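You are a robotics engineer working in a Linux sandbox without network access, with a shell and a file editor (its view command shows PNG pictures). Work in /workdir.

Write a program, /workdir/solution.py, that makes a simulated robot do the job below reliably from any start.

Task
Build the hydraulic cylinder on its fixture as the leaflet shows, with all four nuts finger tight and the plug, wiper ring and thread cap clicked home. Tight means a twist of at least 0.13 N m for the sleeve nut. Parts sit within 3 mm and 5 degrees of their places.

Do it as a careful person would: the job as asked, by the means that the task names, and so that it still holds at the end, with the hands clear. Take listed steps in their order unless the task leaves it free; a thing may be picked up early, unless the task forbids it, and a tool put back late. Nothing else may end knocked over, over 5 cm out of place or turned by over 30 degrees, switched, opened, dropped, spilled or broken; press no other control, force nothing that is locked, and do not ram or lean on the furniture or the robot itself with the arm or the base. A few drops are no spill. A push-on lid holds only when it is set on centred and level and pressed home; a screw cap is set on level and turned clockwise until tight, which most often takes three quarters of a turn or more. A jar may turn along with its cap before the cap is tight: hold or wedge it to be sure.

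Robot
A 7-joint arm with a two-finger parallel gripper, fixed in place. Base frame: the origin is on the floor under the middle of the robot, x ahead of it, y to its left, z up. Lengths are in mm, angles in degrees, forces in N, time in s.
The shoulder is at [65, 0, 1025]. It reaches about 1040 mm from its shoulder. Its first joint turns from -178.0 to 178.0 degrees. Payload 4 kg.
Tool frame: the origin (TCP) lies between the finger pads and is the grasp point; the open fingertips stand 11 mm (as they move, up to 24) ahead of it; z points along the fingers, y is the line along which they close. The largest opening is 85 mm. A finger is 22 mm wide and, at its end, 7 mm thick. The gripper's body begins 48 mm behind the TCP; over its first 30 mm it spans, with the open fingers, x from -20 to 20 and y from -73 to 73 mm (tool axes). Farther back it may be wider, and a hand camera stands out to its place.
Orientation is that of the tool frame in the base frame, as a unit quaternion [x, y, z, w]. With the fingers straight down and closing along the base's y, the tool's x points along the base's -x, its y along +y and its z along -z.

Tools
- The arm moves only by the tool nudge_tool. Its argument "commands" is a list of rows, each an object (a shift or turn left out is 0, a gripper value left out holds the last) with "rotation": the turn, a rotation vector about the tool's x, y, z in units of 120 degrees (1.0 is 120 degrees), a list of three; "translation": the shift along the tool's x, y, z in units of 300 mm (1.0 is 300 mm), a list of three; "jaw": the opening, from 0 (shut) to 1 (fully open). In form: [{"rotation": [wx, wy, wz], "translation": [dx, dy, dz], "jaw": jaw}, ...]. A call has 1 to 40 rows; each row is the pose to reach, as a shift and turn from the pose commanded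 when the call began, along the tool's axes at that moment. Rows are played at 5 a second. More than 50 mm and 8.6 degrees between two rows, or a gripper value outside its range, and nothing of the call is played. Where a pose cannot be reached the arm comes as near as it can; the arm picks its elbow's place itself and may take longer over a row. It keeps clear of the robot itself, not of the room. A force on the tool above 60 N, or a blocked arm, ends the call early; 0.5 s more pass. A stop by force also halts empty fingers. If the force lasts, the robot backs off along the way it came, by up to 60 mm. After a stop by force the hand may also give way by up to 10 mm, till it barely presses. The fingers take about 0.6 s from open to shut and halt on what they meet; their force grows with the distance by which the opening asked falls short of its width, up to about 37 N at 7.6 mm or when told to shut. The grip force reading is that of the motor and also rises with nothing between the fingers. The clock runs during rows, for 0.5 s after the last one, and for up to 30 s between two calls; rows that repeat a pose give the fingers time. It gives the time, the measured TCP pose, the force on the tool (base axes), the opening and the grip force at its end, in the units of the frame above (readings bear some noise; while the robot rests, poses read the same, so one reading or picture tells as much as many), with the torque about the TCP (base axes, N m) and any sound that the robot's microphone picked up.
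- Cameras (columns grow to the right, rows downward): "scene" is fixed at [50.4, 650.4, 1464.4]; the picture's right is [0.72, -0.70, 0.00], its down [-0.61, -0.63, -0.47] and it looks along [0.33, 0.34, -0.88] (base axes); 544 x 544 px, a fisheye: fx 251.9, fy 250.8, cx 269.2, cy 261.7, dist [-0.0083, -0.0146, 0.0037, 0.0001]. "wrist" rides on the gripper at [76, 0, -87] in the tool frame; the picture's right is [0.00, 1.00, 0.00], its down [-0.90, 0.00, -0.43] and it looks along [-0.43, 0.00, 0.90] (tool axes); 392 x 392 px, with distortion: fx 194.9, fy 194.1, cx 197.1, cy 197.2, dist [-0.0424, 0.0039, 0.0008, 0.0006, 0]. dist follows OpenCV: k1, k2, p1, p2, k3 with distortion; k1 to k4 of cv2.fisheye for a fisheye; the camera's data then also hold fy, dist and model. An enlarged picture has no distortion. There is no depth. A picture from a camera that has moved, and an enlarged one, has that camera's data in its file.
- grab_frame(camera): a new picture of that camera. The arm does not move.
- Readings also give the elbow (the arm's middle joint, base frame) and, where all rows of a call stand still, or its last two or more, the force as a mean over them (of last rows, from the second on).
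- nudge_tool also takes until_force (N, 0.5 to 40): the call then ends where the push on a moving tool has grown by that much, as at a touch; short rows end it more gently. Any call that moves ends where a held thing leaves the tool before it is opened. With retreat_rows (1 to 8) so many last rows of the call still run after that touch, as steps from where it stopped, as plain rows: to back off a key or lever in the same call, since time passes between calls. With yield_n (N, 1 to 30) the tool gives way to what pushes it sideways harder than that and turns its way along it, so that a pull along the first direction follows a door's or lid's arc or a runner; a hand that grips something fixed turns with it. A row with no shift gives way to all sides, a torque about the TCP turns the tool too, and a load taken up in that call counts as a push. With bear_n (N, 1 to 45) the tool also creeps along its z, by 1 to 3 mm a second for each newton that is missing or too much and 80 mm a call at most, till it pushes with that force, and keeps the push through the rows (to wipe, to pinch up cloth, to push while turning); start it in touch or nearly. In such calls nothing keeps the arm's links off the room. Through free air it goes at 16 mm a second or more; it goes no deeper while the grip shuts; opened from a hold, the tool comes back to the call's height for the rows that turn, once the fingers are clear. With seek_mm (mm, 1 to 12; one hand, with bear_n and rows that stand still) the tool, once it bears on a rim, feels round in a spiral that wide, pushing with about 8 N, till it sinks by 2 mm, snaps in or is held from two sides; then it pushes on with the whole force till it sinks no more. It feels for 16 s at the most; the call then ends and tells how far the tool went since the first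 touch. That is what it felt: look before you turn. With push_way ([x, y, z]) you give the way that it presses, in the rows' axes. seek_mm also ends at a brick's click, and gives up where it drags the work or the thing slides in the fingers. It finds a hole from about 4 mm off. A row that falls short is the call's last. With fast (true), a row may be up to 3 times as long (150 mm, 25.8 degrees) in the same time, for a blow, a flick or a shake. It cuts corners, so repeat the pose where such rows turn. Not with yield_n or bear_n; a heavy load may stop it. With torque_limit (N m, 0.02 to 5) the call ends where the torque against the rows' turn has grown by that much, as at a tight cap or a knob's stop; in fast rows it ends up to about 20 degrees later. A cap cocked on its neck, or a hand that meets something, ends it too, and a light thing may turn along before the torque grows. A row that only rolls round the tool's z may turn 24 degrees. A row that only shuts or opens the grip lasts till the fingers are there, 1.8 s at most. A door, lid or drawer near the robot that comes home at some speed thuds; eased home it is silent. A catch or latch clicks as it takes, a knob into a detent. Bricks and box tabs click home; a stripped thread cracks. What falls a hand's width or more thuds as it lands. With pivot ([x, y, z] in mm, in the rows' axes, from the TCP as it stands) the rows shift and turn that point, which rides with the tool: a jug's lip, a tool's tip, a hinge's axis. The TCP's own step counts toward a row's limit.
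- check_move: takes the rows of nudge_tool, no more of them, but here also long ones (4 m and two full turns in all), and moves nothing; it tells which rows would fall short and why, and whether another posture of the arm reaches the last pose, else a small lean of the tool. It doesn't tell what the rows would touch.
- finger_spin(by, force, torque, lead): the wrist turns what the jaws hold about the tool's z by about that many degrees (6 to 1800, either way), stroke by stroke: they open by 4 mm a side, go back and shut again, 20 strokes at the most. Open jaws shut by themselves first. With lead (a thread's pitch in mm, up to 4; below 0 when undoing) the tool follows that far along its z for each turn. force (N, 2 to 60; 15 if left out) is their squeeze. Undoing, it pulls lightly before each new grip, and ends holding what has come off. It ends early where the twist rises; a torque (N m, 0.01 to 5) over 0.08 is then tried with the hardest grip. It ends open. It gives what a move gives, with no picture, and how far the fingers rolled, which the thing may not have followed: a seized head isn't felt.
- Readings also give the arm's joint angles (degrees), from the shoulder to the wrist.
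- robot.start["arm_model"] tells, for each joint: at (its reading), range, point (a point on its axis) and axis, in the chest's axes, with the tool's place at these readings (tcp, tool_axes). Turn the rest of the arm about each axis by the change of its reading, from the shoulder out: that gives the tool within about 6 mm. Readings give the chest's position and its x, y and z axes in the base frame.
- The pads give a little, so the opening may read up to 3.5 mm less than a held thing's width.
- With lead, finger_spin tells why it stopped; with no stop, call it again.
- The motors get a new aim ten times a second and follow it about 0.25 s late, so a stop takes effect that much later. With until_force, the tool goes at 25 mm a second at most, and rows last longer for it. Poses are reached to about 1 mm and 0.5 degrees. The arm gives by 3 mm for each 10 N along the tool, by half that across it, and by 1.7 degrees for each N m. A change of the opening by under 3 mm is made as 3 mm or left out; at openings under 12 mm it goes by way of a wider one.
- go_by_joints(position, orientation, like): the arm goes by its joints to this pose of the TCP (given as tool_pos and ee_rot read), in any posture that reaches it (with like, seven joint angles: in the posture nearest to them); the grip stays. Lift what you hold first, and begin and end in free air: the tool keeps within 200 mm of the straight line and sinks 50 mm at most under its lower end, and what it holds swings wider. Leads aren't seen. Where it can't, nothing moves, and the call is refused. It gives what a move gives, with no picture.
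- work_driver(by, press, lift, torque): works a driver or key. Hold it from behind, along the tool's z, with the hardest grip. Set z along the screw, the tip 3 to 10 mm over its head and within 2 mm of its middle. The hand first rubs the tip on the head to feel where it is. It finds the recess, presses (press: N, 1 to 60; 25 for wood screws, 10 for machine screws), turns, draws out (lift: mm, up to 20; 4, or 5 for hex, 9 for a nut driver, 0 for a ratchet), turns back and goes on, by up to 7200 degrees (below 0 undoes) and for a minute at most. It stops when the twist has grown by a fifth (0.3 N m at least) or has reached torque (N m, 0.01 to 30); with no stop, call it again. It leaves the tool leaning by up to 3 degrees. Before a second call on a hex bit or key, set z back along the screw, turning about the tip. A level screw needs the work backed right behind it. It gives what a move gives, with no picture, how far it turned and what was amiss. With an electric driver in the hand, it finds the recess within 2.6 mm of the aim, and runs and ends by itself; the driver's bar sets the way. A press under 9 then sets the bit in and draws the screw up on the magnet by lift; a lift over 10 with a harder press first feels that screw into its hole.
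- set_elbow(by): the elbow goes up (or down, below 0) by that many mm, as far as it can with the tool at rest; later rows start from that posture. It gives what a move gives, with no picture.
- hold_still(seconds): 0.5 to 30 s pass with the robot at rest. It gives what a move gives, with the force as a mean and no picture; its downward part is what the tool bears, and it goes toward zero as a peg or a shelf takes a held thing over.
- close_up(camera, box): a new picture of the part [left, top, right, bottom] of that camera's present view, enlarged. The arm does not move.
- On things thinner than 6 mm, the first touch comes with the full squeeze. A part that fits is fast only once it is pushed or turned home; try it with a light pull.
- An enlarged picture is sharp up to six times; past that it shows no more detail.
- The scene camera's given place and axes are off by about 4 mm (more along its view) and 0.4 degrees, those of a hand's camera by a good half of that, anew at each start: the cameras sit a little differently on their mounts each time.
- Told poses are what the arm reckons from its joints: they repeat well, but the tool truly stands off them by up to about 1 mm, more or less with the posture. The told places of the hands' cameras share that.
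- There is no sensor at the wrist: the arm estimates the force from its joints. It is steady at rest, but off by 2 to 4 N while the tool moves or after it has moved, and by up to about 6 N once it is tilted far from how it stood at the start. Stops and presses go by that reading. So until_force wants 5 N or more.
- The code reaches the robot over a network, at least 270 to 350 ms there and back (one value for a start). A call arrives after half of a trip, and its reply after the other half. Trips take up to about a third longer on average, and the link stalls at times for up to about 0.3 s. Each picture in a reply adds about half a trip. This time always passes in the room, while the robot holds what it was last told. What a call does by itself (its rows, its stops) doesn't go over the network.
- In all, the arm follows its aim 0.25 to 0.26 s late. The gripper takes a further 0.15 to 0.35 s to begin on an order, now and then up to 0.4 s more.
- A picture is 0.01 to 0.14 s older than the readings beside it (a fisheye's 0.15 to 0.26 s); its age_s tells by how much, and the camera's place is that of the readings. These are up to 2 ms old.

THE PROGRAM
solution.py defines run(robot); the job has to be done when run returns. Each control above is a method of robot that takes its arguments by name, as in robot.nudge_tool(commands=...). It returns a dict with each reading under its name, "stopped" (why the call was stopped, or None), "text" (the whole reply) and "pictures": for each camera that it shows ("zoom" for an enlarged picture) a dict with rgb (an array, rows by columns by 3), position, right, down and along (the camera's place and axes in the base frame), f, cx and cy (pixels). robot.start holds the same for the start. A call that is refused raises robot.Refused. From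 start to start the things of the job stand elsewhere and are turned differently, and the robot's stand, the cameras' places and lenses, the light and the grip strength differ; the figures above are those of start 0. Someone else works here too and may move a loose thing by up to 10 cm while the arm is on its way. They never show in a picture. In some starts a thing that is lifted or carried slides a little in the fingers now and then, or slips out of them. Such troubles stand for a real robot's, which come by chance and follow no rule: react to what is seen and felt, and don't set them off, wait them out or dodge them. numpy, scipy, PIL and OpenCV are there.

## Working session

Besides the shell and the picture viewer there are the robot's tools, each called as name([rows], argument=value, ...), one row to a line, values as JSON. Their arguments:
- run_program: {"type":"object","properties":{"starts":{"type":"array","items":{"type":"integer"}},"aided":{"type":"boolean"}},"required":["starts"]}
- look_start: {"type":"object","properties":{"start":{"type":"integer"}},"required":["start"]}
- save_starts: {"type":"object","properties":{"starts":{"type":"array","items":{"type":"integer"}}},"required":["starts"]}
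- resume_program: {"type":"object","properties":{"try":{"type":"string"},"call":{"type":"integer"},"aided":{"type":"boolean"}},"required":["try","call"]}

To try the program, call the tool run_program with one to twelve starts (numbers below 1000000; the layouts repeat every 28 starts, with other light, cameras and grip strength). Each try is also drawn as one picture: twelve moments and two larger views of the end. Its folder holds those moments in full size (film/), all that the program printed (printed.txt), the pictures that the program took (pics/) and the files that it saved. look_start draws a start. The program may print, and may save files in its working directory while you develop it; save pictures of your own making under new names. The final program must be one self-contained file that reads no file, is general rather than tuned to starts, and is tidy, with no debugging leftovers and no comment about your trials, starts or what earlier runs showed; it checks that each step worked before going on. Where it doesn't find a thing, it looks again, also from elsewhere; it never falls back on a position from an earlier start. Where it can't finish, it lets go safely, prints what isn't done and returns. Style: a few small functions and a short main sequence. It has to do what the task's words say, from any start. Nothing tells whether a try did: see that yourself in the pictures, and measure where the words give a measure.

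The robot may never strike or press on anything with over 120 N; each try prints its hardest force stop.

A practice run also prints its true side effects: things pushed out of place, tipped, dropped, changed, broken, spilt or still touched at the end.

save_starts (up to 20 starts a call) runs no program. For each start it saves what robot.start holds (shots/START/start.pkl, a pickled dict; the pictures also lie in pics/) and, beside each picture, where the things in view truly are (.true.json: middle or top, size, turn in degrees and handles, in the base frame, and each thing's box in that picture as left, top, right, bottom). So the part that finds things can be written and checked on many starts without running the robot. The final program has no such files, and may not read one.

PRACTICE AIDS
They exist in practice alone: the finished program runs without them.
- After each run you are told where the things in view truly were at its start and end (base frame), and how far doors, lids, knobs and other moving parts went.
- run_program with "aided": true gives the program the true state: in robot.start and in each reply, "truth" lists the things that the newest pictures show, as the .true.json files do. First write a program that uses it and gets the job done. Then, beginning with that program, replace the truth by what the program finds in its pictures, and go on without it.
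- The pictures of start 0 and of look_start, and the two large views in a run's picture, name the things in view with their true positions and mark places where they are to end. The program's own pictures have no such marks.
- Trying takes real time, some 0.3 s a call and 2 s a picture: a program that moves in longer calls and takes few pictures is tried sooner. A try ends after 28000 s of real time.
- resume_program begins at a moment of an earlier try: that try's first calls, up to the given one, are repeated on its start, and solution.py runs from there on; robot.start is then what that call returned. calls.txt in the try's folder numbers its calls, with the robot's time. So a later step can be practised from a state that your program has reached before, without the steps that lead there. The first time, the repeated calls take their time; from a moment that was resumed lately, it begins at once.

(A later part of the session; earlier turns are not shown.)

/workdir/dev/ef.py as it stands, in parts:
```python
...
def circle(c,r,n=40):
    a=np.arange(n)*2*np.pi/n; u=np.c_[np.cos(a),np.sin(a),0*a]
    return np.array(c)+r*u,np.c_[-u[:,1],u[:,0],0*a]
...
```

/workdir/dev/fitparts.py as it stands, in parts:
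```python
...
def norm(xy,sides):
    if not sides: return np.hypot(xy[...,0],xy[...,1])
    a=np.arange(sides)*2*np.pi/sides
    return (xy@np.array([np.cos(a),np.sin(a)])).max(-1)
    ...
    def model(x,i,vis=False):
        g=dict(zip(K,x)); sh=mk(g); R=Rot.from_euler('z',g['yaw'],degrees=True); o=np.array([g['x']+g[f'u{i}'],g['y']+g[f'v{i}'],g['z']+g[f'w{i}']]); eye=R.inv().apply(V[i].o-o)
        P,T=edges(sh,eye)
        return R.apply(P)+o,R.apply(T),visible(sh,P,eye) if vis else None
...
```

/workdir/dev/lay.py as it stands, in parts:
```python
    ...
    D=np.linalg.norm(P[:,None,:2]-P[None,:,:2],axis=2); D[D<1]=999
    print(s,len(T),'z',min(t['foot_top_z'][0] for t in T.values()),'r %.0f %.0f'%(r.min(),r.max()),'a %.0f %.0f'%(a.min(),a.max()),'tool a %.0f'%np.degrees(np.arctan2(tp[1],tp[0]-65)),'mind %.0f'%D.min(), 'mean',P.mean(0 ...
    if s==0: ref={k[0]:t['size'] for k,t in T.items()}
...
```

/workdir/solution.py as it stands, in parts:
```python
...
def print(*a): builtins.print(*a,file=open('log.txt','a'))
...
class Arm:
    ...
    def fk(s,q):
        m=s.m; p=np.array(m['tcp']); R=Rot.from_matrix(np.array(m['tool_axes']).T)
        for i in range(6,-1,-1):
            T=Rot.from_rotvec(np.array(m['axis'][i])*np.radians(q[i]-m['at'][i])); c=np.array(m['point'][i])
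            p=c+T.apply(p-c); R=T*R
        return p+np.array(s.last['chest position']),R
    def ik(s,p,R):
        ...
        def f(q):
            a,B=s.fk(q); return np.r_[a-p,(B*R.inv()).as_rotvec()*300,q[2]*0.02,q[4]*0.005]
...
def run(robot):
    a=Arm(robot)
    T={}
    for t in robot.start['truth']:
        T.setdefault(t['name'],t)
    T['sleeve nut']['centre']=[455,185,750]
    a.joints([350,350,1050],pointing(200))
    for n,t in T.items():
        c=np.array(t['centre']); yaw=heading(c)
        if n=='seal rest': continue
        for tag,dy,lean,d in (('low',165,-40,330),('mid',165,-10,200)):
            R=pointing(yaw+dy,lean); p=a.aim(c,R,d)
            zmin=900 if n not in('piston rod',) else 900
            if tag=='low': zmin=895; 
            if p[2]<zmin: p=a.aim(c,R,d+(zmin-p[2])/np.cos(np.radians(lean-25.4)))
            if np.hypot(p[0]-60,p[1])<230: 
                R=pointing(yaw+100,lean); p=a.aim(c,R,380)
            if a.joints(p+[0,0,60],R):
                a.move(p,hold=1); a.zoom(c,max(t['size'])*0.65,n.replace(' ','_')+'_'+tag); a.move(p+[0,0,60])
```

View /workdir/v/a.png

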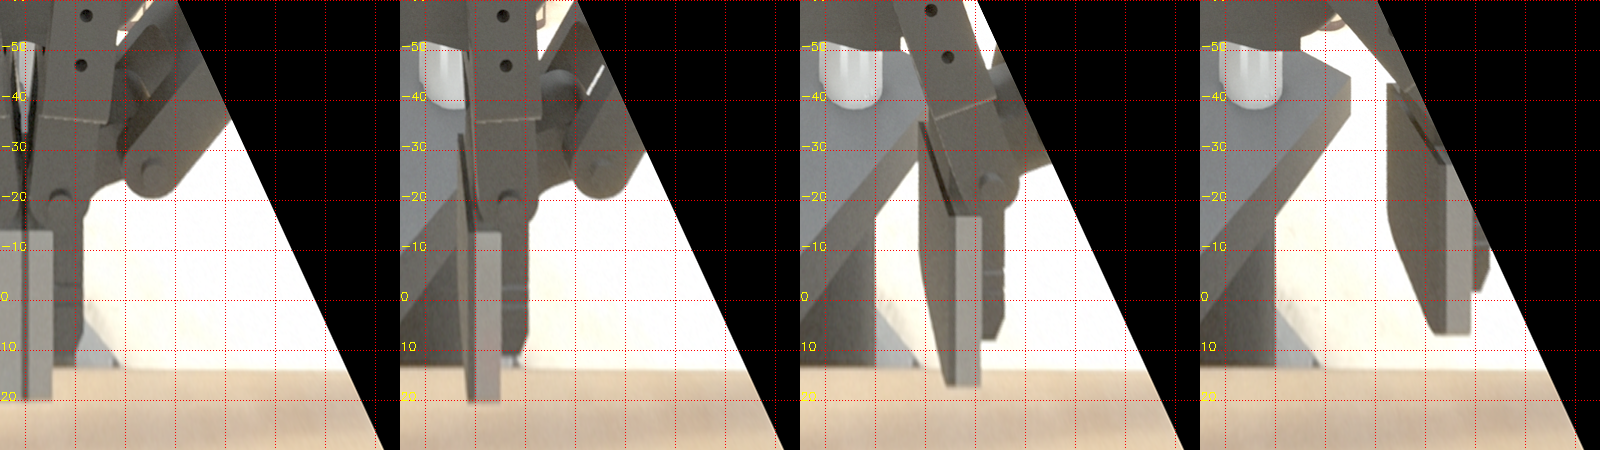

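```bash
cd /workdir; mkdir -p src; cat > src/a_geometry.py <<'E'
"""Builds the hydraulic cylinder on its fixture, in the order of the leaflet.

Poses are 4x4 matrices in the base frame (mm). A part's frame sits in the middle of its foot,
z along its axis. Parts are found by matching their outlines to the wrist camera's pictures.
"""
from dataclasses import dataclass, field
from itertools import product

import cv2
import numpy as np
from numpy.linalg import inv, norm
from scipy.optimize import least_squares
from scipy.spatial.transform import Rotation


class Failed(Exception):
    """A step did not work out."""


# ---------------------------------------------------------------- poses

def frame(position=(0, 0, 0), turn=(0, 0, 0)):
    """A pose from a position and a rotation vector in degrees."""
    pose = np.eye(4)
    pose[:3, :3] = cv2.Rodrigues(np.radians(np.array(turn, float)))[0]
    pose[:3, 3] = position
    return pose


def upright(position, yaw=0):
    return frame(position, (0, 0, yaw))


def pointing(position, yaw, lean=0):
    """Fingers down, the camera on the side `yaw`, the fingertips leaning towards that side."""
    return upright(position, yaw) @ frame(turn=(0, -lean, 0)) @ frame(turn=(180, 0, 0))


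def raised(pose, by):
    return frame((0, 0, by)) @ pose


def apply(pose, points):
    return np.asarray(points, float) @ pose[:3, :3].T + pose[:3, 3]


def turn_of(pose):
    return Rotation.from_matrix(pose[:3, :3]).as_rotvec(degrees=True)


def yaw_of(pose):
    return np.degrees(np.arctan2(pose[1, 0], pose[0, 0]))


def wrap(angle, period=360):
    return (angle + period / 2) % period - period / 2


def direction(angle):
    angle = np.radians(angle)
    return np.stack([np.cos(angle), np.sin(angle), 0 * angle], -1)


def grid(reach, step):
    """Offsets in the plane, within `reach` of the origin."""
    ticks = np.arange(-(reach // step), reach // step + 1) * step
    points = np.stack(np.meshgrid(ticks, ticks, [0]), -1).reshape(-1, 3)
    return points[norm(points, axis=1) <= reach]


# ---------------------------------------------------------------- shapes

class Lathe:
    """A body or a bore: a round or many-sided section whose (radius, height) follow a profile."""

    def __init__(self, *profile, sides=0, at=(0, 0), squash=1, bore=False):
        self.radii, self.heights = np.array(profile, float).T
        self.sides, self.bore = sides, bore
        self.at, self.scale = np.array([*at, 0.0]), np.array([1, squash, 1])

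    def holds(self, points, margin):
        local = (points - self.at) / self.scale
        if self.sides:
            distance = (local @ direction(np.arange(self.sides) * 360 / self.sides).T).max(-1)
        else:
            distance = np.hypot(local[..., 0], local[..., 1])
        below, above = (np.interp(local[..., 2] + step, self.heights, self.radii, left=-1, right=-1)
                        for step in (-margin, margin))
        return distance < (np.minimum if margin > 0 else np.maximum)(below, above) - margin

    def rim(self, radius, height):
        """Points and tangents round one section."""
        if self.sides:
            count = int(np.clip(radius / 2.5, 6, 14))
            angles = np.repeat(np.arange(self.sides) * 360 / self.sides, count)
            along = np.tile(np.linspace(-0.8, 0.8, count), self.sides) * np.tan(np.pi / self.sides)
        else:
            angles = np.linspace(0, 360, int(np.clip(4 * radius, 20, 60)), endpoint=False)
            along = 0 * angles
        tangents = direction(angles + 90)
        points = radius * (direction(angles) + along[:, None] * tangents) * self.scale
        return points + self.at + (0, 0, height), tangents

    def edges(self, eye):
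        """Its rims, and the flanks that outline a round body as seen from `eye`."""
        found = [self.rim(*corner) for corner in zip(self.radii, self.heights)]
        toward = eye - self.at
        for i in np.flatnonzero(np.diff(self.heights) > 4) if not (self.bore or self.sides) else ():
            heights = np.linspace(*self.heights[i:i + 2], 12)[1:-1]
            radii = np.interp(heights, self.heights, self.radii)
            for side in (-1, 1):
                graze = np.arccos(np.minimum(radii / max(norm(toward[:2]), 1e-6), 1))
                points = radii[:, None] * direction(np.degrees(np.arctan2(toward[1], toward[0]) + side * graze))
                found.append((points + self.at + heights[:, None] * (0, 0, 1), np.tile((0, 0, 1.0), (10, 1))))
        return found


class Shape:
    """Bodies with bores taken out of them."""

    def __init__(self, *lathes):
        self.lathes = lathes
        self.height = max(lathe.heights[-1] for lathe in lathes)
        self.radius = max(lathe.rim(lathe.radii.max(), 0)[0][:, :2].__pow__(2).sum(1).max() for lathe in lathes) ** 0.5

    def holds(self, points):
        inside = np.zeros(points.shape[:-1], bool)
        for lathe in self.lathes:
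            inside = inside & ~lathe.holds(points, -0.15) if lathe.bore else inside | lathe.holds(points, 0.15)
        return inside

    def edges(self, eye):
        """Points and tangents of the edges that the shape doesn't hide from `eye`."""
        points, tangents = map(np.vstack, zip(*(edge for lathe in self.lathes for edge in lathe.edges(eye))))
        seen = ~self.holds(sight_lines(points, eye)).any(1)
        return points[seen], tangents[seen]


def sight_lines(points, eye):
    rays = eye - points
    steps = np.r_[np.geomspace(0.4, 16, 16), np.arange(20, 150, 4)]
    return points[:, None] + (rays / norm(rays, axis=1, keepdims=True))[:, None] * steps[:, None]


TIE_RODS = ((30, 30), (-30, -30), (30, -30), (-30, 30))
PORT = (82, 0)
FIXTURE = Shape(
    Lathe((92.5, 7.9), (92.5, 8), sides=4, at=(22.4, 0), squash=55 / 92.5),
    Lathe((40, 8), (40, 32), sides=4),
    Lathe((19.6, 32), (19.6, 41), (18.25, 44)),
    Lathe((10.5, 30), (10.5, 36.8), at=PORT),
    *(Lathe((4.8, 32), (4.8, 140.3), (4, 141.3), at=rod) for rod in TIE_RODS),
    Lathe((7, 36.7), (7, 36.8), at=PORT, bore=True))
SEAL_REST = Shape(Lathe((38, 0), (38, 12), sides=4, squash=12 / 38))
SHAPES = {
    "port plug": Shape(Lathe((5.1, 0), (6, 1.5), (6, 9), (9.4, 9), (9.4, 20.2), (8.6, 21))),
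    "barrel seal": Shape(Lathe((24.4, 0), (24.4, 5)), Lathe((20.4, 0), (20.4, 5), bore=True)),
    "cylinder barrel": Shape(Lathe((24.5, 0), (24.5, 70)), Lathe((20, 0), (20, 70), bore=True)),
    "piston rod": Shape(Lathe((19.4, 0), (19.4, 16), (8, 16), (8, 121), (6.5, 123), (4.9, 123), (4.9, 135), (4.2, 136))),
    "stop tube": Shape(Lathe((14.8, 0), (14.8, 22)), Lathe((8.5, 0), (8.5, 21), (9.3, 22), bore=True)),
    "gland bush": Shape(Lathe((18.4, 0), (19.6, 3), (19.6, 8), (24.4, 8), (24.4, 17)),
                        Lathe((8.4, 0), (8.4, 16), (9.3, 17), bore=True)),
    "head cap": Shape(Lathe((40, 0), (40, 17), sides=4), Lathe((13, 17), (13, 28)),
                      Lathe((8.6, 17), (8.6, 28), bore=True),
                      *(Lathe((5.5, 0), (5.5, 17), at=rod, bore=True) for rod in TIE_RODS)),
    "sleeve nut": Shape(Lathe((8.6, 0), (8.6, 20), sides=6), Lathe((5.15, 0), (5.15, 20), bore=True)),
    "wiper ring": Shape(Lathe((13, 0), (13, 10)), Lathe((8.4, 0), (8.4, 9), (9.3, 10), bore=True)),
    "thread cap": Shape(Lathe((9, 0), (9, 18), (8, 19))),
}


def fingertip(gap):
    """How far the fingertips stand ahead of the TCP at this opening."""
    return np.sqrt(57.15 ** 2 - (gap / 2 - 5.1) ** 2) - 32.6


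def hand_boxes(gap):
    """The hand as boxes (low corner, high corner) in the tool frame."""
    y, z = gap / 2, fingertip(gap)
    finger = [((-11, y, z - 12), (11, y + 7, z)),
              ((-11, y, z - 42), (11, y + 13, z - 12)),
              ((-20, y, -56), (20, y + 34, z - 42)),
              ((-20, 0, -85), (20, max(y + 32, 64), -50))]
    mirrored = [((low[0], -high[1], low[2]), (high[0], -low[1], high[2])) for low, high in finger]
    body = [((-40, -40, -200), (40, 40, -85)), ((-65, -18, -135), (-35, 18, -78)),
            ((60, -18, -125), (102, 18, -78)), ((35, -50, -170), (85, 50, -125))]
    return np.array(finger + mirrored + body, float)

E
cat > src/b_vision.py <<'E'

# ---------------------------------------------------------------- pictures

class Picture:
    """An enlarged picture of the wrist camera, with the hand's pose and opening at that time."""

    def __init__(self, data, tool, gap, mount):
        self.told = np.eye(4)
        self.told[:3] = np.column_stack([data[key] for key in ("right", "down", "along", "position")])
        self.camera, self.tool, self.gap = self.told @ mount, tool, gap
        self.f, self.centre = data["f"], np.array([data["cx"], data["cy"]])
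        self.rgb = data["rgb"].astype(np.float32)
        self.soft = cv2.GaussianBlur(np.sqrt(self.rgb / 255), (0, 0), 0.8)

    def project(self, points, camera=None):
        local = apply(inv(self.camera if camera is None else camera), points)
        return local[..., :2] / np.maximum(local[..., 2:], 1) * self.f + self.centre

    def shows(self, pixels):
        return ((pixels > 3) & (pixels < np.array(self.rgb.shape[1::-1]) - 4)).all(-1)

    def pixels_per_mm(self, point):
        return self.f / norm(point - self.camera[:3, 3])

    def outline(self, shape, pose):
        """The shape's edges that neither it nor the fingers hide: points, and normals in the picture."""
        eye = self.camera[:3, 3]
        points, tangents = shape.edges(apply(inv(pose), eye))
        lines = apply(inv(self.tool), sight_lines(apply(pose, points), eye))
        free = ~np.any([((lines > low) & (lines < high)).all(-1).any(1) for low, high in hand_boxes(self.gap)[:8]], 0)
        points, tangents = points[free], tangents[free]
        run = self.project(apply(pose, points + 0.1 * tangents)) - self.project(apply(pose, points))
        return points, run[:, ::-1] * (1, -1) / np.maximum(norm(run, axis=1, keepdims=True), 1e-9)

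    def edge_field(self, blur):
        """Per pixel the edge's direction as cosine and sine of twice its angle, fading on weak edges."""
        dx, dy = (cv2.Sobel(self.soft, -1, *order, scale=1 / 8) for order in ((1, 0), (0, 1)))
        xx, yy, xy = (dx * dx).sum(2), (dy * dy).sum(2), (dx * dy).sum(2)
        return cv2.GaussianBlur(np.dstack([xx - yy, 2 * xy]) / (xx + yy + 0.015 ** 2)[..., None], (0, 0), blur)

    def nearest_edges(self, pixels, normals, reach):
        """Where an edge lies along each normal, and whether there is one."""
        steps = np.arange(-reach - 1, reach + 1.1, 0.5)
        line = sample(self.soft, pixels[:, None] + steps[:, None] * normals[:, None], cv2.INTER_CUBIC)
        slope, steps = norm(line[:, 2:] - line[:, :-2], axis=2), steps[2:-2]
        before, here, after = slope[:, :-2], slope[:, 1:-1], slope[:, 2:]
        appeal = ((here >= before) & (here >= after) & (here > 0.018)) * np.minimum(here, 0.06)
        best = np.arange(len(pixels)), np.argmax(appeal * np.exp(-(steps / reach) ** 2), 1)
        fraction = (after - before)[best] / np.maximum((2 * here - before - after)[best], 1e-9)
        offsets = steps[best[1]] + 0.25 * np.clip(fraction, -1, 1)
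        return pixels + offsets[:, None] * normals, (appeal[best] > 0) & self.shows(pixels)


def sample(image, pixels, how=cv2.INTER_LINEAR):
    return cv2.remap(image, pixels.astype(np.float32), None, how)


def scan(picture, shape, poses, offsets, step):
    """How well the outline agrees with the picture's edges, for each pose (rows) and shift (columns)."""
    edges = picture.edge_field(max(0.4 * step * picture.pixels_per_mm(poses[0][:3, 3]), 0.5))
    scores = np.zeros((len(poses), len(offsets)))
    for row, pose in zip(scores, poses):
        points, normals = picture.outline(shape, pose)
        every = slice(None, None, len(points) // 120 + 1)
        points, (nx, ny) = apply(pose, points[every]), normals[every].T
        wanted = np.c_[nx * nx - ny * ny, 2 * nx * ny]
        for i in range(0, len(offsets), 5000) if len(points) else ():
            found = sample(edges, picture.project(points + offsets[i:i + 5000, None]))
            row[i:i + 5000] = np.einsum("opk,pk->o", found, wanted) / len(points)
    return scores


def best_match(picture, shape, poses, offsets, step):
    scores = scan(picture, shape, poses, offsets, step)
    row, column = np.unravel_index(scores.argmax(), scores.shape)
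    return frame(offsets[column]) @ poses[row]


def fit(pictures, shape, pose, spread, reaches=(4, 3, 2, 1.5), mount_spread=()):
    """Refines a pose on the edges. `spread` tells how far it may shift and turn along its own axes.

    With `mount_spread` the camera's seat on the hand is refined too.
    Returns the pose, the change of that seat, and the share of the outline that was found.
    """
    spread, middle = np.r_[spread, mount_spread].astype(float), frame((0, 0, shape.height / 2))

    def unpack(x):
        return pose @ middle @ frame(x[:3], x[3:6]) @ inv(middle), frame(x[6:9], x[9:]) if x[6:].size else np.eye(4)

    def misses(x):
        place, seat = unpack(x)
        return np.concatenate([((picture.project(apply(place, points), picture.camera @ seat) - edges) * normals).sum(1)
                               for picture, points, edges, normals in matches])

    x, share = np.zeros(len(spread)), 0
    for reach in reaches:
        (place, seat), matches, total = unpack(x), [], 0
        for picture in pictures:
            points, normals = picture.outline(shape, place)
            if len(points):
                pixels = picture.project(apply(place, points), picture.camera @ seat)
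                edges, found = picture.nearest_edges(pixels, normals, reach)
                matches.append((picture, points[found], edges[found], normals[found]))
                total += max(picture.shows(pixels).sum(), len(points) / 2)
        if not total:
            break
        for _ in range(3):
            miss = misses(x)
            slopes = np.array([misses(x + step) - miss for step in np.eye(len(x)) * 1e-3]) * 1e3
            weighted = slopes / (reach ** 2 / 4 + 4 * miss ** 2)
            x = x - np.linalg.solve(weighted @ slopes.T + np.diag(spread ** -2), weighted @ miss + x / spread ** 2)
        share = (abs(misses(x)) < 1).sum() / total
    return *unpack(x), share


def flatten(picture, pose, half, step):
    """The picture laid onto the x-y plane of `pose`: colours, and the points they belong to."""
    x, y = np.meshgrid(*(np.arange(-size, size + step / 2, step) for size in half))
    points = apply(pose, np.dstack([x, y, 0 * x]))
    return sample(picture.rgb, picture.project(points)), points

E
cat > src/c_arm.py <<'E'

# ---------------------------------------------------------------- the arm

SHOULDER = np.array([60, 0, 1025.0])
ARM_REACH, WRIST_LENGTH = 716, 310
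CAMERA = frame((76, 0, -87), (0, -25.45, 0)) @ frame(turn=(0, 0, 90))
OPEN = 85


def heading(point):
    return np.degrees(np.arctan2(point[1] - SHOULDER[1], point[0] - SHOULDER[0]))


def polar(angle, radius, height):
    return (SHOULDER[0], SHOULDER[1], height) + radius * direction(angle)


def roll(tool):
    """About the last joint's angle: the tool's yaw against the arm's heading."""
    return wrap(yaw_of(tool) - heading(apply(tool, (0, 0, -WRIST_LENGTH))))


def overreach(tool):
    """How far the pose has to come inward to be reached with a bent elbow."""
    wrist = apply(tool, (0, 0, -WRIST_LENGTH)) - SHOULDER
    return norm(wrist[:2]) - np.sqrt(ARM_REACH ** 2 - wrist[2] ** 2)


def within_reach(tool):
    inward = -direction(heading(apply(tool, (0, 0, -WRIST_LENGTH))))
    return frame(inward * max(overreach(tool), 0)) @ tool


def facing(point, yaw, lean, distance):
    """The tool pose that has `point` in the middle of the camera's view."""
    return frame(point - apply(pointing((0, 0, 0), yaw, lean) @ CAMERA, (0, 0, distance))) @ pointing((0, 0, 0), yaw, lean)


def between(start, end, step=45.0, turn=8.0):
    """Poses along the straight way from start to end."""
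    shift, spin = end[:3, 3] - start[:3, 3], turn_of(inv(start) @ end)
    count = int(max(norm(shift) / step, norm(spin) / turn)) + 1
    return [frame(shift * i / count) @ start @ frame(turn=spin * i / count) for i in range(1, count + 1)]


def swing(start, end):
    """Poses from start to end round the robot, the wrist turning the way that its joint allows."""
    def split(tool):
        level = upright((0, 0, 0), -yaw_of(tool)) @ tool @ frame(turn=(-180, 0, 0))
        return np.r_[heading(tool[:3, 3]), norm((tool[:3, 3] - SHOULDER)[:2]), tool[2, 3], 0, turn_of(level)]

    a, b = split(start), split(end)
    a[3], b[3] = (v[0] + roll(tool) + wrap(yaw_of(tool) - v[0] - roll(tool)) for v, tool in ((a, start), (b, end)))
    change = b - a
    length = np.hypot(np.radians(change[0]) * max(a[1], b[1]), norm(change[1:3]))
    steps = np.linspace(a, b, int(max(length / 45, norm(change[3:]) / 8)) + 2)[1:]
    return [upright(polar(*v[:3]), v[3]) @ frame(turn=v[4:]) @ frame(turn=(180, 0, 0)) for v in steps]


class Arm:
    """Moves the robot in the base frame and takes pictures."""

    def __init__(self, robot):
        self.robot, self.model = robot, robot.start["arm_model"]
        self.lens = robot.start["pictures"]["wrist"]
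        self.mount = np.eye(4)
        self.note(robot.start)

    def note(self, reply):
        self.reply, self.gap = reply, reply["finger_gap"]
        self.tool = frame(reply["tool_pos"], Rotation.from_quat(reply["ee_rot"]).as_rotvec(degrees=True))
        return reply

    def posture(self, tool):
        """Joint angles that reach the pose with the elbow up."""
        def miss(angles):
            pose = np.eye(4)
            pose[:3] = np.column_stack([*self.model["tool_axes"], self.model["tcp"]])
            for angle, at, point, axis in list(zip(angles, *(self.model[key] for key in ("at", "point", "axis"))))[::-1]:
                pose = frame(point, np.multiply(axis, angle - at)) @ frame(np.negative(point)) @ pose
            off = inv(tool) @ frame(self.reply["chest position"]) @ pose
            return np.r_[off[:3, 3], 5 * turn_of(off), 0.05 * angles[2]]

        return least_squares(miss, [heading(tool[:3, 3]), 40, 0, 70, 0, 70, roll(tool)]).x

    def unfold(self, tool):
        """Goes to a pose in free air by the joints, which puts the elbow up. False if there is no way."""
        try:
            self.note(self.robot.go_by_joints(position=tool[:3, 3].tolist(), like=self.posture(tool).tolist(),
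                                              orientation=Rotation.from_matrix(tool[:3, :3]).as_quat().tolist()))
        except self.robot.Refused:
            return False
        return True

    def play(self, poses, jaw=None, **options):
        """Plays the poses as rows. False if the call was stopped."""
        while poses:
            rows = []
            for pose in poses[:40]:
                change = inv(self.tool) @ pose
                if norm(turn_of(change)) > 160:
                    break
                rows.append({"translation": (change[:3, 3] / 300).tolist(), "rotation": (turn_of(change) / 120).tolist(),
                             **({} if jaw is None else {"jaw": float(np.clip(jaw / OPEN, 0, 1))})})
            poses = poses[len(rows):]
            if self.note(self.robot.nudge_tool(commands=rows, **options))["stopped"]:
                return False
        return True

    def move(self, tool, step=45.0, **options):
        return self.play(between(self.tool, tool, step), **options)

    def settle(self, tool, point=(0, 0, 0), within=0.25):
        """Corrects the pose till `point`, which rides with the tool, is where it should be."""
        for attempt in range(5):
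            miss = apply(tool, point) - apply(self.tool, point)
            askew = norm(turn_of(inv(tool) @ self.tool)) > 0.3 and attempt < 2
            if norm(miss) < within and not askew:
                return
            self.play(between(self.tool, tool if askew else frame(miss) @ self.tool))

    def travel(self, tool, height, jaw=None):
        """Goes up to `height`, over to the pose and down to it."""
        up, over = (within_reach(raised(pose, max(height - pose[2, 3], 0))) for pose in (self.tool, tool))
        rise = between(self.tool, up) + [up] if up[2, 3] > self.tool[2, 3] + 1 else []
        if not (self.play(rise + swing(up, over) + [over], jaw) and (over[2, 3] < tool[2, 3] + 1 or self.move(tool))):
            raise Failed("the arm met something on its way")
        if norm(self.tool[:3, 3] - tool[:3, 3]) > 6:
            raise Failed("the arm fell short of a pose")

    def jaws(self, gap):
        self.play([self.tool] * 3, gap)

    def look(self, point, radius):
        """A picture of what lies within `radius` of `point`."""
        x, y, depth = apply(inv(self.tool @ CAMERA @ self.mount), point)
        slope = np.array([x, y]) / max(depth, 1)
        middle = slope * self.lens["f"] * (1 + self.lens["dist"][0] * min(slope @ slope, 2)) + (self.lens["cx"], self.lens["cy"])
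        size = min(self.lens["rgb"].shape[:2])
        half = int(np.clip(radius * self.lens["f"] / max(depth, 1) * np.sqrt(1 + slope @ slope), size / 12, size / 2))
        left, top = (int(v) for v in np.clip(middle - half, 0, size - 2 * half))
        reply = self.robot.close_up(camera="wrist", box=[left, top, left + 2 * half, top + 2 * half])
        return Picture(reply["pictures"]["zoom"], self.tool, self.gap, self.mount)

E
cat > dev/wrap.py <<'E'

# ======== development wrapper ========
import pickle as _pk, time as _time, inspect as _ins, traceback as _tb
def LOG(*a):
    with open('log.txt','a') as f: print(*a,file=f)
_STD=('clock','tool_pos','ee_rot','wrist_force','ft_torque','finger_gap','grasp_force','joint angles','elbow','chest position','chest axes',"joints allow a turn about the tool's z of")
class Spy:
    def __init__(s,robot,n0=0):
        s._r=robot; s.start=dict(robot.start); s.Refused=robot.Refused; s.n=n0; s.truth={}; s._last=robot.start.get('truth'); s._t=_time.time()
    def __getattr__(s,name):
        def call(**k):
            who='<'.join(f.function for f in _ins.stack(0)[1:7] if f.function not in ('play','run','_run','<module>','_run_code','_run_module_as_main','<lambda>'))
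            opt={a:(len(b) if a=='commands' else b) for a,b in k.items() if a not in('position','orientation','like')}
            if 'commands' in k: opt['d']=(np.array(k['commands'][-1]['translation'])*300).round(1).tolist(); opt['jaw']=round(k['commands'][-1].get('jaw',-1/85)*85,1)
            try: o=getattr(s._r,name)(**k)
            except s._r.Refused as e: LOG('REFUSED',name,who,opt,e); raise
            s.n+=1
            if 'truth' in o: s._last=o['truth']
            if 'tool_pos' in o:
                R=Rotation.from_quat(o['ee_rot']).as_matrix()
                extra=[l for l in o['text'].split('\n') if l.split(':')[0] not in _STD]
                LOG(f"{s.n} {o['clock']} {name[:6]} {who} {opt} p{o['tool_pos']} yaw{np.degrees(np.arctan2(R[1,0],R[0,0])):.1f} z{np.degrees(R[:2,2]).round(1)} F{o['wrist_force']} T{o['ft_torque']} g{o['finger_gap']}/{o['grasp_force']} j{np.round(o['joint angles']).astype(int).tolist()}",o['stopped'] or '',extra or '')
                s._o=o
            else: LOG(s.n,name,who,opt)
            if o.get('pictures'):
                for c,p in o['pictures'].items():
                    last=getattr(s,'_o',s.start)
                    _pk.dump(dict(data={a:b for a,b in p.items() if a!='rgb'},png=cv2.imencode('.png',p['rgb'])[1],tool=(last['tool_pos'],last['ee_rot']),gap=last['finger_gap'],truth=o.get('truth'),who=who,mount=getattr(getattr(s,'arm',None),'mount',None)),open(f'p{s.n:04d}.pk','wb'))
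            return o
        return call
_arm_init=Arm.__init__
def _init(self,robot): _arm_init(self,robot); robot.arm=self
Arm.__init__=_init
E
cat > dev/e7.py <<'E'
def _run(robot):
    arm=Arm(robot)
    h=heading(arm.tool[:3,3])
    for r,z in ((440,1200),(460,1120)):
        if arm.unfold(pointing(polar(h,r,z),h,25)): break
    arm.look(apply(arm.tool@CAMERA,(0,0,500)),600)
    m=np.mean([t['centre'] for t in robot.start['truth']],axis=0); h0=heading(m)
    for d in (-35,0,35):
        arm.travel(pointing(polar(h0+d,440,1200),h0+d,25),1100)
        arm.look(apply(arm.tool@CAMERA,(0,0,500)),600)
def run(robot): _run(Spy(robot))
E
cat src/[abc]_*.py dev/wrap.py dev/e7.py > solution.py; python3 -c "
exec(open('solution.py').read())
print(CAMERA.round(3), [fingertip(g) for g in (0,17,49,85)], {k:round(s.radius,1) for k,s in SHAPES.items()})"
```

```text
[[  0.     -0.903  -0.43   76.   ]
 [  1.      0.      0.      0.   ]
 [  0.     -0.43    0.903 -87.   ]
 [  0.      0.      0.      1.   ]] [np.float64(24.32198608622155), np.float64(24.448772992939993), np.float64(21.15651123352407), np.float64(10.612989945154219)] {'port plug': np.float64(9.4), 'barrel seal': np.float64(24.4), 'cylinder barrel': np.float64(24.5), 'piston rod': np.float64(19.4), 'stop tube': np.float64(14.8), 'gland bush': np.float64(24.4), 'head cap': np.float64(51.2), 'sleeve nut': np.float64(9.5), 'wiper ring': np.float64(13.0), 'thread cap': np.float64(9.0)}
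```

run_program(starts=[0,1,10,11,19,24,27], aided=true)

```text
start 0: the program ran to its end; ended at 19 s after 9 calls; force stops 0; side effects: none; picture: runs/010_start0/film.png
truly, at the start (base frame, mm): barrel seal middle [330.0, 515.0, 754.0], turned -65.0 degrees; cylinder barrel middle [332.0, 683.0, 775.0], turned 36.0 degrees; piston rod middle [197.0, 617.0, 808.0], turned 124.0 degrees; stop tube middle [255.0, 545.0, 751.0], turned 169.0 degrees; gland bush middle [372.0, 759.0, 749.0], turned 56.0 degrees; head cap middle [598.0, 245.0, 754.0], turned -108.0 degrees; sleeve nut middle [448.0, 356.0, 750.0], turned 174.0 degrees; sleeve nut middle [507.0, 283.0, 750.0], turned 103.0 degrees; sleeve nut middle [718.0, 238.0, 750.0], turned -11.0 degrees; sleeve nut middle [346.0, 320.0, 750.0], turned 151.0 degrees; wiper ring middle [415.0, 508.0, 745.0], turned -113.0 degrees; port plug middle [736.0, 301.0, 750.0], turned 11.0 degrees; thread cap middle [461.0, 203.0, 749.0], turned 43.0 degrees; seal rest middle [330.0, 515.0, 746.0], turned -65.0 degrees
truly, at the end (base frame, mm): barrel seal middle [330.0, 515.0, 754.0], turned -65.0 degrees; cylinder barrel middle [332.0, 683.0, 775.0], turned 36.0 degrees; piston rod middle [197.0, 617.0, 808.0], turned 124.0 degrees; stop tube middle [255.0, 545.0, 751.0], turned 169.0 degrees; gland bush middle [372.0, 759.0, 749.0], turned 56.0 degrees; head cap middle [598.0, 245.0, 754.0], turned -108.0 degrees; sleeve nut middle [448.0, 356.0, 750.0], turned 174.0 degrees; sleeve nut middle [507.0, 283.0, 750.0], turned 103.0 degrees; sleeve nut middle [718.0, 238.0, 750.0], turned -11.0 degrees; sleeve nut middle [346.0, 320.0, 750.0], turned 151.0 degrees; wiper ring middle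 [415.0, 508.0, 745.0], turned -113.0 degrees; port plug middle [736.0, 301.0, 750.0], turned 11.0 degrees; thread cap middle [461.0, 203.0, 749.0], turned 43.0 degrees

start 1: the program ran to its end; ended at 17 s after 8 calls; force stops 0; side effects: none; picture: runs/010_start1/film.png
truly, at the start (base frame, mm): barrel seal middle [302.0, 387.0, 754.0], turned -64.0 degrees; cylinder barrel middle [298.0, 620.0, 775.0], turned 49.0 degrees; piston rod middle [180.0, 656.0, 808.0], turned 162.0 degrees; stop tube middle [411.0, 261.0, 751.0], turned -26.0 degrees; gland bush middle [485.0, 592.0, 749.0], turned 24.0 degrees; head cap middle [617.0, 527.0, 754.0], turned 13.0 degrees; sleeve nut middle [700.0, 251.0, 750.0], turned -61.0 degrees; sleeve nut middle [807.0, 266.0, 750.0], turned -80.0 degrees; sleeve nut middle [582.0, 187.0, 750.0], turned -148.0 degrees; wiper ring middle [755.0, 376.0, 745.0], turned -150.0 degrees; port plug middle [608.0, 328.0, 750.0], turned -85.0 degrees; thread cap middle [609.0, 238.0, 749.0], turned 151.0 degrees
truly, at the end (base frame, mm): barrel seal middle [302.0, 387.0, 754.0], turned -64.0 degrees; cylinder barrel middle [298.0, 620.0, 775.0], turned 49.0 degrees; piston rod middle [180.0, 656.0, 808.0], turned 162.0 degrees; stop tube middle [411.0, 261.0, 751.0], turned -26.0 degrees; gland bush middle [485.0, 592.0, 749.0], turned 24.0 degrees; head cap middle [617.0, 527.0, 754.0], turned 13.0 degrees; sleeve nut middle [700.0, 251.0, 750.0], turned -61.0 degrees; sleeve nut middle [807.0, 266.0, 750.0], turned -80.0 degrees; sleeve nut middle [422.0, 520.0, 750.0], turned -94.0 degrees; sleeve nut middle [582.0, 187.0, 750.0], turned -148.0 degrees; wiper ring middle [755.0, 376.0, 745.0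], turned -150.0 degrees; port plug middle [608.0, 328.0, 750.0], turned -85.0 degrees; thread cap middle [609.0, 238.0, 749.0], turned 151.0 degrees

start 10: the program crashed; ended at 1 s after 3 calls; force stops 0; side effects: none; picture: runs/010_start10/film.png
truly, at the start (base frame, mm): barrel seal middle [136.0, 588.0, 754.0], turned -59.0 degrees; cylinder barrel middle [-17.0, 569.0, 775.0], turned 156.0 degrees; piston rod middle [254.0, 771.0, 808.0], turned -31.0 degrees; stop tube middle [190.0, 379.0, 751.0], turned 131.0 degrees; gland bush middle [120.0, 753.0, 749.0], turned 30.0 degrees; head cap middle [381.0, 231.0, 754.0], turned -129.0 degrees; sleeve nut middle [201.0, 322.0, 750.0], turned 42.0 degrees; sleeve nut middle [151.0, 484.0, 750.0], turned -127.0 degrees; sleeve nut middle [510.0, 363.0, 750.0], turned 119.0 degrees; sleeve nut middle [522.0, 207.0, 750.0], turned 102.0 degrees; wiper ring middle [423.0, 345.0, 745.0], turned -91.0 degrees; port plug middle [449.0, 442.0, 750.0], turned -64.0 degrees; thread cap middle [259.0, 366.0, 749.0], turned -175.0 degrees; seal rest middle [136.0, 588.0, 746.0], turned -59.0 degrees
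truly, at the end (base frame, mm): barrel seal middle [136.0, 588.0, 754.0], turned -59.0 degrees; cylinder barrel middle [-17.0, 569.0, 775.0], turned 156.0 degrees; piston rod middle [254.0, 771.0, 808.0], turned -31.0 degrees; stop tube middle [190.0, 379.0, 751.0], turned 131.0 degrees; gland bush middle [120.0, 753.0, 749.0], turned 30.0 degrees; head cap middle [381.0, 231.0, 754.0], turned -129.0 degrees; sleeve nut middle [201.0, 322.0, 750.0], turned 42.0 degrees; sleeve nut middle [151.0, 484.0, 750.0], turned -127.0 degrees; sleeve nut middle [510.0, 363.0, 750.0], turned 119.0 degrees; sleeve nut middle [522.0, 207.0, 750.0], turned 102.0 degrees; wiper ring middle [423.0, 345.0, 745.0], turned -91.0 degrees; port plug middle [449.0, 442.0, 750.0], turned -64.0 degrees; thread cap middle [259.0, 366.0, 749.0], turned -175.0 degrees; seal rest middle [136.0, 588.0, 746.0], turned -59.0 degrees
Traceback (most recent call last):
  File "solution.py", line 497, in run
    def run(robot): _run(Spy(robot))
                    ~~~~^^^^^^^^^^^^
  File "solution.py", line 492, in _run
    arm.look(apply(arm.tool@CAMERA,(0,0,500)),600)
    ~~~~~~~~^^^^^^^^^^^^^^^^^^^^^^^^^^^^^^^^^^^^^^
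  File "solution.py", line 451, in look
    reply = self.robot.close_up(camera="wrist", box=[left, top, left + 2 * half, top + 2 * half])
  File "solution.py", line 481, in call
    _pk.dump(dict(data={a:b for a,b in p.items() if a!='rgb'},png=cv2.imencode('.png',p['rgb'])[1],tool=(last['tool_pos'],last['ee_rot']),gap=last['finger_gap'],truth=o.get('truth'),who=who,mount=getattr(getattr(s,'arm',None),'mount',None)),open(f'p{s.n:04d}.pk','wb'))
                                                                                                         ~~~~^^^^^^^^^^^^
TypeError: 'function' object is not subscriptable

start 11: the program ran to its end; ended at 17 s after 8 calls; force stops 0; side effects: none; picture: runs/010_start11/film.png
truly, at the start (base frame, mm): barrel seal middle [241.0, 399.0, 754.0], turned -55.0 degrees; cylinder barrel middle [598.0, 273.0, 775.0], turned -57.0 degrees; piston rod middle [499.0, 565.0, 808.0], turned 55.0 degrees; stop tube middle [310.0, 309.0, 751.0], turned 112.0 degrees; gland bush middle [309.0, 559.0, 749.0], turned 77.0 degrees; head cap middle [574.0, 468.0, 754.0], turned -67.0 degrees; sleeve nut middle [609.0, 88.0, 750.0], turned 140.0 degrees; sleeve nut middle [676.0, 136.0, 750.0], turned -123.0 degrees; sleeve nut middle [652.0, 412.0, 750.0], turned 127.0 degrees; sleeve nut middle [634.0, 177.0, 750.0], turned 140.0 degrees; port plug middle [549.0, 203.0, 750.0], turned -5.0 degrees; thread cap middle [621.0, 330.0, 749.0], turned 154.0 degrees
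truly, at the end (base frame, mm): barrel seal middle [241.0, 399.0, 754.0], turned -55.0 degrees; cylinder barrel middle [598.0, 273.0, 775.0], turned -57.0 degrees; piston rod middle [499.0, 565.0, 808.0], turned 55.0 degrees; stop tube middle [310.0, 309.0, 751.0], turned 112.0 degrees; gland bush middle [309.0, 559.0, 749.0], turned 77.0 degrees; head cap middle [574.0, 468.0, 754.0], turned -67.0 degrees; sleeve nut middle [609.0, 88.0, 750.0], turned 140.0 degrees; sleeve nut middle [676.0, 136.0, 750.0], turned -123.0 degrees; sleeve nut middle [652.0, 412.0, 750.0], turned 127.0 degrees; sleeve nut middle [634.0, 177.0, 750.0], turned 140.0 degrees; wiper ring middle [767.0, 224.0, 745.0], turned -6.0 degrees; port plug middle [549.0, 203.0, 750.0], turned -5.0 degrees; thread cap middle [621.0, 330.0, 749.0], turned 154.0 degrees

start 19: the program ran to its end; ended at 20 s after 9 calls; force stops 0; side effects: none; picture: runs/010_start19/film.png
truly, at the start (base frame, mm): barrel seal middle [237.0, 474.0, 754.0], turned -13.0 degrees; cylinder barrel middle [331.0, 279.0, 775.0], turned 96.0 degrees; piston rod middle [352.0, 634.0, 808.0], turned 96.0 degrees; stop tube middle [148.0, 611.0, 751.0], turned -74.0 degrees; gland bush middle [187.0, 346.0, 749.0], turned -79.0 degrees; head cap middle [542.0, 371.0, 754.0], turned -37.0 degrees; sleeve nut middle [335.0, 556.0, 750.0], turned 63.0 degrees; sleeve nut middle [606.0, 144.0, 750.0], turned 88.0 degrees; sleeve nut middle [247.0, 311.0, 750.0], turned 168.0 degrees; sleeve nut middle [502.0, 163.0, 750.0], turned -139.0 degrees; wiper ring middle [449.0, 303.0, 745.0], turned 68.0 degrees; port plug middle [491.0, 240.0, 750.0], turned -65.0 degrees; thread cap middle [587.0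, 286.0, 749.0], turned -179.0 degrees
truly, at the end (base frame, mm): barrel seal middle [237.0, 474.0, 754.0], turned -13.0 degrees; cylinder barrel middle [331.0, 279.0, 775.0], turned 96.0 degrees; piston rod middle [352.0, 634.0, 808.0], turned 96.0 degrees; stop tube middle [148.0, 611.0, 751.0], turned -74.0 degrees; gland bush middle [187.0, 346.0, 749.0], turned -79.0 degrees; head cap middle [542.0, 371.0, 754.0], turned -37.0 degrees; sleeve nut middle [335.0, 556.0, 750.0], turned 63.0 degrees; sleeve nut middle [606.0, 144.0, 750.0], turned 88.0 degrees; sleeve nut middle [247.0, 311.0, 750.0], turned 168.0 degrees; sleeve nut middle [502.0, 163.0, 750.0], turned -139.0 degrees; wiper ring middle [449.0, 303.0, 745.0], turned 68.0 degrees; port plug middle [491.0, 240.0, 750.0], turned -65.0 degrees; thread cap middle [587.0, 286.0, 749.0], turned -179.0 degrees

start 24: the program ran to its end; ended at 17 s after 8 calls; force stops 0; side effects: none; picture: runs/010_start24/film.png
truly, at the start (base frame, mm): barrel seal middle [427.0, 464.0, 754.0], turned -109.0 degrees; cylinder barrel middle [542.0, 467.0, 775.0], turned -132.0 degrees; piston rod middle [533.0, 576.0, 808.0], turned 146.0 degrees; stop tube middle [331.0, 301.0, 751.0], turned -2.0 degrees; gland bush middle [712.0, 423.0, 749.0], turned 108.0 degrees; head cap middle [373.0, 212.0, 754.0], turned -164.0 degrees; sleeve nut middle [713.0, 20.0, 750.0], turned 80.0 degrees; sleeve nut middle [400.0, 2.0, 750.0], turned -45.0 degrees; sleeve nut middle [498.0, 131.0, 750.0], turned 114.0 degrees; sleeve nut middle [615.0, 236.0, 750.0], turned -68.0 degrees; wiper ring middle [482.0, 68.0, 745.0], turned -31.0 degrees; port plug middle [544.0, -14.0, 750.0],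 turned -72.0 degrees; thread cap middle [456.0, -15.0, 749.0], turned -8.0 degrees
truly, at the end (base frame, mm): barrel seal middle [427.0, 464.0, 754.0], turned -109.0 degrees; cylinder barrel middle [542.0, 467.0, 775.0], turned -132.0 degrees; piston rod middle [533.0, 576.0, 808.0], turned 146.0 degrees; stop tube middle [331.0, 301.0, 751.0], turned -2.0 degrees; gland bush middle [712.0, 423.0, 749.0], turned 108.0 degrees; head cap middle [373.0, 212.0, 754.0], turned -164.0 degrees; sleeve nut middle [713.0, 20.0, 750.0], turned 80.0 degrees; sleeve nut middle [400.0, 2.0, 750.0], turned -45.0 degrees; sleeve nut middle [498.0, 131.0, 750.0], turned 114.0 degrees; sleeve nut middle [615.0, 236.0, 750.0], turned -68.0 degrees; wiper ring middle [482.0, 68.0, 745.0], turned -31.0 degrees; port plug middle [544.0, -14.0, 750.0], turned -72.0 degrees; thread cap middle [456.0, -15.0, 749.0], turned -8.0 degrees

start 27: the program ran to its end; ended at 17 s after 8 calls; force stops 0; side effects: none; picture: runs/010_start27/film.png
truly, at the start (base frame, mm): barrel seal middle [588.0, 441.0, 754.0], turned -58.0 degrees; cylinder barrel middle [724.0, 367.0, 775.0], turned -126.0 degrees; piston rod middle [527.0, 547.0, 808.0], turned 73.0 degrees; stop tube middle [639.0, 371.0, 751.0], turned 120.0 degrees; gland bush middle [624.0, 530.0, 749.0], turned -174.0 degrees; head cap middle [644.0, -45.0, 754.0], turned -7.0 degrees; sleeve nut middle [498.0, 169.0, 750.0], turned 115.0 degrees; sleeve nut middle [727.0, -153.0, 750.0], turned -18.0 degrees; sleeve nut middle [585.0, 43.0, 750.0], turned 120.0 degrees; sleeve nut middle [718.0, 166.0, 750.0], turned 175.0 degrees; wiper ring middle [781.0, -101.0, 745.0], turned 20.0 degrees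; port plug middle [561.0, 1.0, 750.0], turned 33.0 degrees; thread cap middle [494.0, 52.0, 749.0], turned 111.0 degrees
truly, at the end (base frame, mm): barrel seal middle [588.0, 441.0, 754.0], turned -58.0 degrees; cylinder barrel middle [724.0, 367.0, 775.0], turned -126.0 degrees; piston rod middle [527.0, 547.0, 808.0], turned 73.0 degrees; stop tube middle [639.0, 371.0, 751.0], turned 120.0 degrees; gland bush middle [624.0, 530.0, 749.0], turned -174.0 degrees; head cap middle [644.0, -45.0, 754.0], turned -7.0 degrees; sleeve nut middle [498.0, 169.0, 750.0], turned 115.0 degrees; sleeve nut middle [727.0, -153.0, 750.0], turned -18.0 degrees; sleeve nut middle [585.0, 43.0, 750.0], turned 120.0 degrees; sleeve nut middle [718.0, 166.0, 750.0], turned 175.0 degrees; wiper ring middle [781.0, -101.0, 745.0], turned 20.0 degrees; port plug middle [561.0, 1.0, 750.0], turned 33.0 degrees; thread cap middle [494.0, 52.0, 749.0], turned 111.0 degrees
```

```bash
cd /workdir; sed -i "s/last=getattr(s,'_o',s.start)/last=s.__dict__.get('_o',s.start)/; s/getattr(getattr(s,'arm',None),'mount',None)/getattr(s.__dict__.get('arm'),'mount',None)/" dev/wrap.py; for s in 0 10 19 1; do echo == $s; cut -c1-260 runs/010_start$s/log.txt | grep -v close_up; done; cat > dev/ld.py <<'E'
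import pickle,glob,sys,re,os
from PIL import Image
for _f in sorted(glob.glob('/workdir/src/*.py')): exec(compile(open(_f).read(),_f,'exec'))
def load(f,mount=None):
    d=pickle.load(open(f,'rb')); data=dict(d['data'],rgb=cv2.imdecode(d['png'],1))
    tool=frame(d['tool'][0],Rotation.from_quat(d['tool'][1]).as_rotvec(degrees=True))
    m=mount if mount is not None else d['mount'] if d['mount'] is not None else np.eye(4)
    p=Picture(data,tool,d['gap'],m); p.truth=d['truth']; p.who=d['who']; p.name=f; return p
def who(f): return pickle.load(open(f,'rb'))['who']
def overlay(p,items=(),sc=1,text=None):
    im=cv2.resize(p.rgb.astype(np.uint8),None,fx=sc,fy=sc,interpolation=cv2.INTER_CUBIC)
    for shape,pose in items:
        pts,n=p.outline(shape,pose)
        for q in p.project(apply(pose,pts)):
            if np.abs(q).max()<2000: cv2.circle(im,tuple(((q+0.5)*sc*16-8).astype(int)),10,(0,255,0),-1,cv2.LINE_AA,4)
    if text: cv2.putText(im,text,(3,14),0,0.45,(255,255,0),1)
    return im
def sheet(ims,cols,out='/workdir/v/a.png',size=None):
    ims=[cv2.resize(i,(size,size*i.shape[0]//i.shape[1]),interpolation=cv2.INTER_AREA) if size else i for i in ims]
    while len(ims)%cols: ims.append(ims[0]*0)
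    Image.fromarray(np.vstack([np.hstack(ims[i:i+cols]) for i in range(0,len(ims),cols)]).astype(np.uint8)).save(out)
E
python3 - <<'E'
exec(open('/workdir/dev/ld.py').read())
ims=[]
for s in (0,19,24,27):
    im=np.zeros((500,500,3))
    for f in sorted(glob.glob(f'runs/010_start{s}/p*.pk'))[1:]:
        p=load(f); a,P=flatten(p,frame((100,300,0)),(998,998),4)
        b,P=flatten(p,frame((100,300,740)),(998,998),4)
        ok=p.shows(p.project(P))&(p.project(P)[...,1]<225); im[ok]=b[ok]
    im=np.ascontiguousarray(im[::-1]).astype(np.uint8)
    for r in (400,500,600,700): cv2.circle(im,(240,325),r//4,(255,0,0))
    ims.append(im)
sheet(ims,4)
E
```

```text
== 0
REFUSED go_by_joints unfold {} it found no way there; nothing moved
1 5.8 go_by_ unfold {} p[60.1, 460.2, 1120.1] yaw90.3 z[ 0.2 24.3] F[-0.2, -0.3, 0.7] T[-0.05, 0.07, -0.01] g85.1/0.3 j[94, 2, 5, 96, 0, 57, 0]  
3 10.1 nudge_ travel {'commands': 15, 'd': [-285.6, 425.2, -219.4], 'jaw': -1.0} p[485.1, 108.1, 1198.0] yaw14.4 z[23.4  6. ] F[0.3, 0.4, -1.8] T[-0.08, 0.01, 0.12] g85.1/0.1 j[50, -2, 35, 86, 1, 71, -1]  
5 13.0 nudge_ travel {'commands': 8, 'd': [-70.6, -253.8, -34.9], 'jaw': -1.0} p[345.7, 335.0, 1200.0] yaw49.5 z[15.6 18.2] F[0.1, -1.7, -0.5] T[0.21, 0.02, 0.08] g85.1/0.0 j[64, -1, 14, 84, 0, 72, 0]  
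7 18.4 nudge_ travel {'commands': 7, 'd': [-72.3, -251.9, -33.8], 'jaw': -1.0} p[102.7, 438.3, 1201.4] yaw84.3 z[ 2.4 24.2] F[-0.3, -1.6, -1.6] T[0.44, 0.1, -0.05] g85.1/0.0 j[159, -6, 68, 85, 8, 72, -6]  
== 10
REFUSED go_by_joints unfold {} it found no way there; nothing moved
REFUSED go_by_joints unfold {} it found no way there; nothing moved
== 19
REFUSED go_by_joints unfold {} it found no way there; nothing moved
1 5.3 go_by_ unfold {} p[-19.8, 453.5, 1120.1] yaw100.0 z[-4.2 23.7] F[1.4, 0.6, 0.0] T[-0.15, 0.09, 0.09] g85.2/0.0 j[100, 3, 1, 95, 0, 57, 0]  
3 10.3 nudge_ travel {'commands': 17, 'd': [-362.4, 439.3, -256.2], 'jaw': -1.0} p[488.6, 98.7, 1199.6] yaw13.1 z[23.4  5.7] F[1.6, -0.5, -0.3] T[0.09, 0.17, 0.01] g85.2/0.1 j[49, -2, 35, 85, 1, 71, 0]  
5 13.2 nudge_ travel {'commands': 7, 'd': [-71.8, -253.5, -32.5], 'jaw': -1.0} p[353.9, 328.1, 1198.7] yaw48.0 z[16.3 18.1] F[0.4, -0.6, -0.5] T[0.08, 0.01, 0.02] g85.2/0.1 j[63, -1, 15, 85, 0, 71, 0]  
7 18.8 nudge_ travel {'commands': 7, 'd': [-72.4, -251.8, -35.2], 'jaw': -1.0} p[113.3, 436.7, 1199.7] yaw83.1 z[ 2.9 23.6] F[2.1, 0.7, 0.6] T[-0.19, 0.23, 0.14] g85.2/0.0 j[162, -6, 72, 85, 9, 72, -7]  
== 1
1 8.0 go_by_ unfold {} p[499.2, -28.7, 1200.0] yaw-4.0 z[24.2 -1.5] F[-0.1, -0.3, 0.3] T[-0.08, 0.09, -0.19] g85.1/0.0 j[11, -1, 15, 85, 0, 71, 0]  
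3 10.2 nudge_ travel {'commands': 3, 'd': [-4.8, -65.1, -2.0], 'jaw': -1.0} p[498.0, 36.7, 1199.9] yaw4.8 z[24.1  1.9] F[-1.0, -0.4, 1.1] T[0.0, -0.07, -0.01] g85.1/0.0 j[15, -1, 10, 84, 0, 71, 0]  
5 13.3 nudge_ travel {'commands': 7, 'd': [-71.4, -252.2, -33.9], 'jaw': -1.0} p[397.3, 280.7, 1199.6] yaw39.9 z[18.5 15.3] F[-0.6, -0.2, 0.1] T[0.09, 0.08, 0.06] g85.1/0.0 j[31, 0, -8, 84, 0, 72, 0]  
7 16.4 nudge_ travel {'commands': 7, 'd': [-70.5, -252.5, -33.6], 'jaw': -1.0} p[175.4, 424.2, 1200.5] yaw74.9 z[ 6.4 23.5] F[-1.2, 0.1, 0.3] T[0.01, -0.19, -0.12] g85.1/0.2 j[48, 0, -26, 83, 0, 71, 0]  
```

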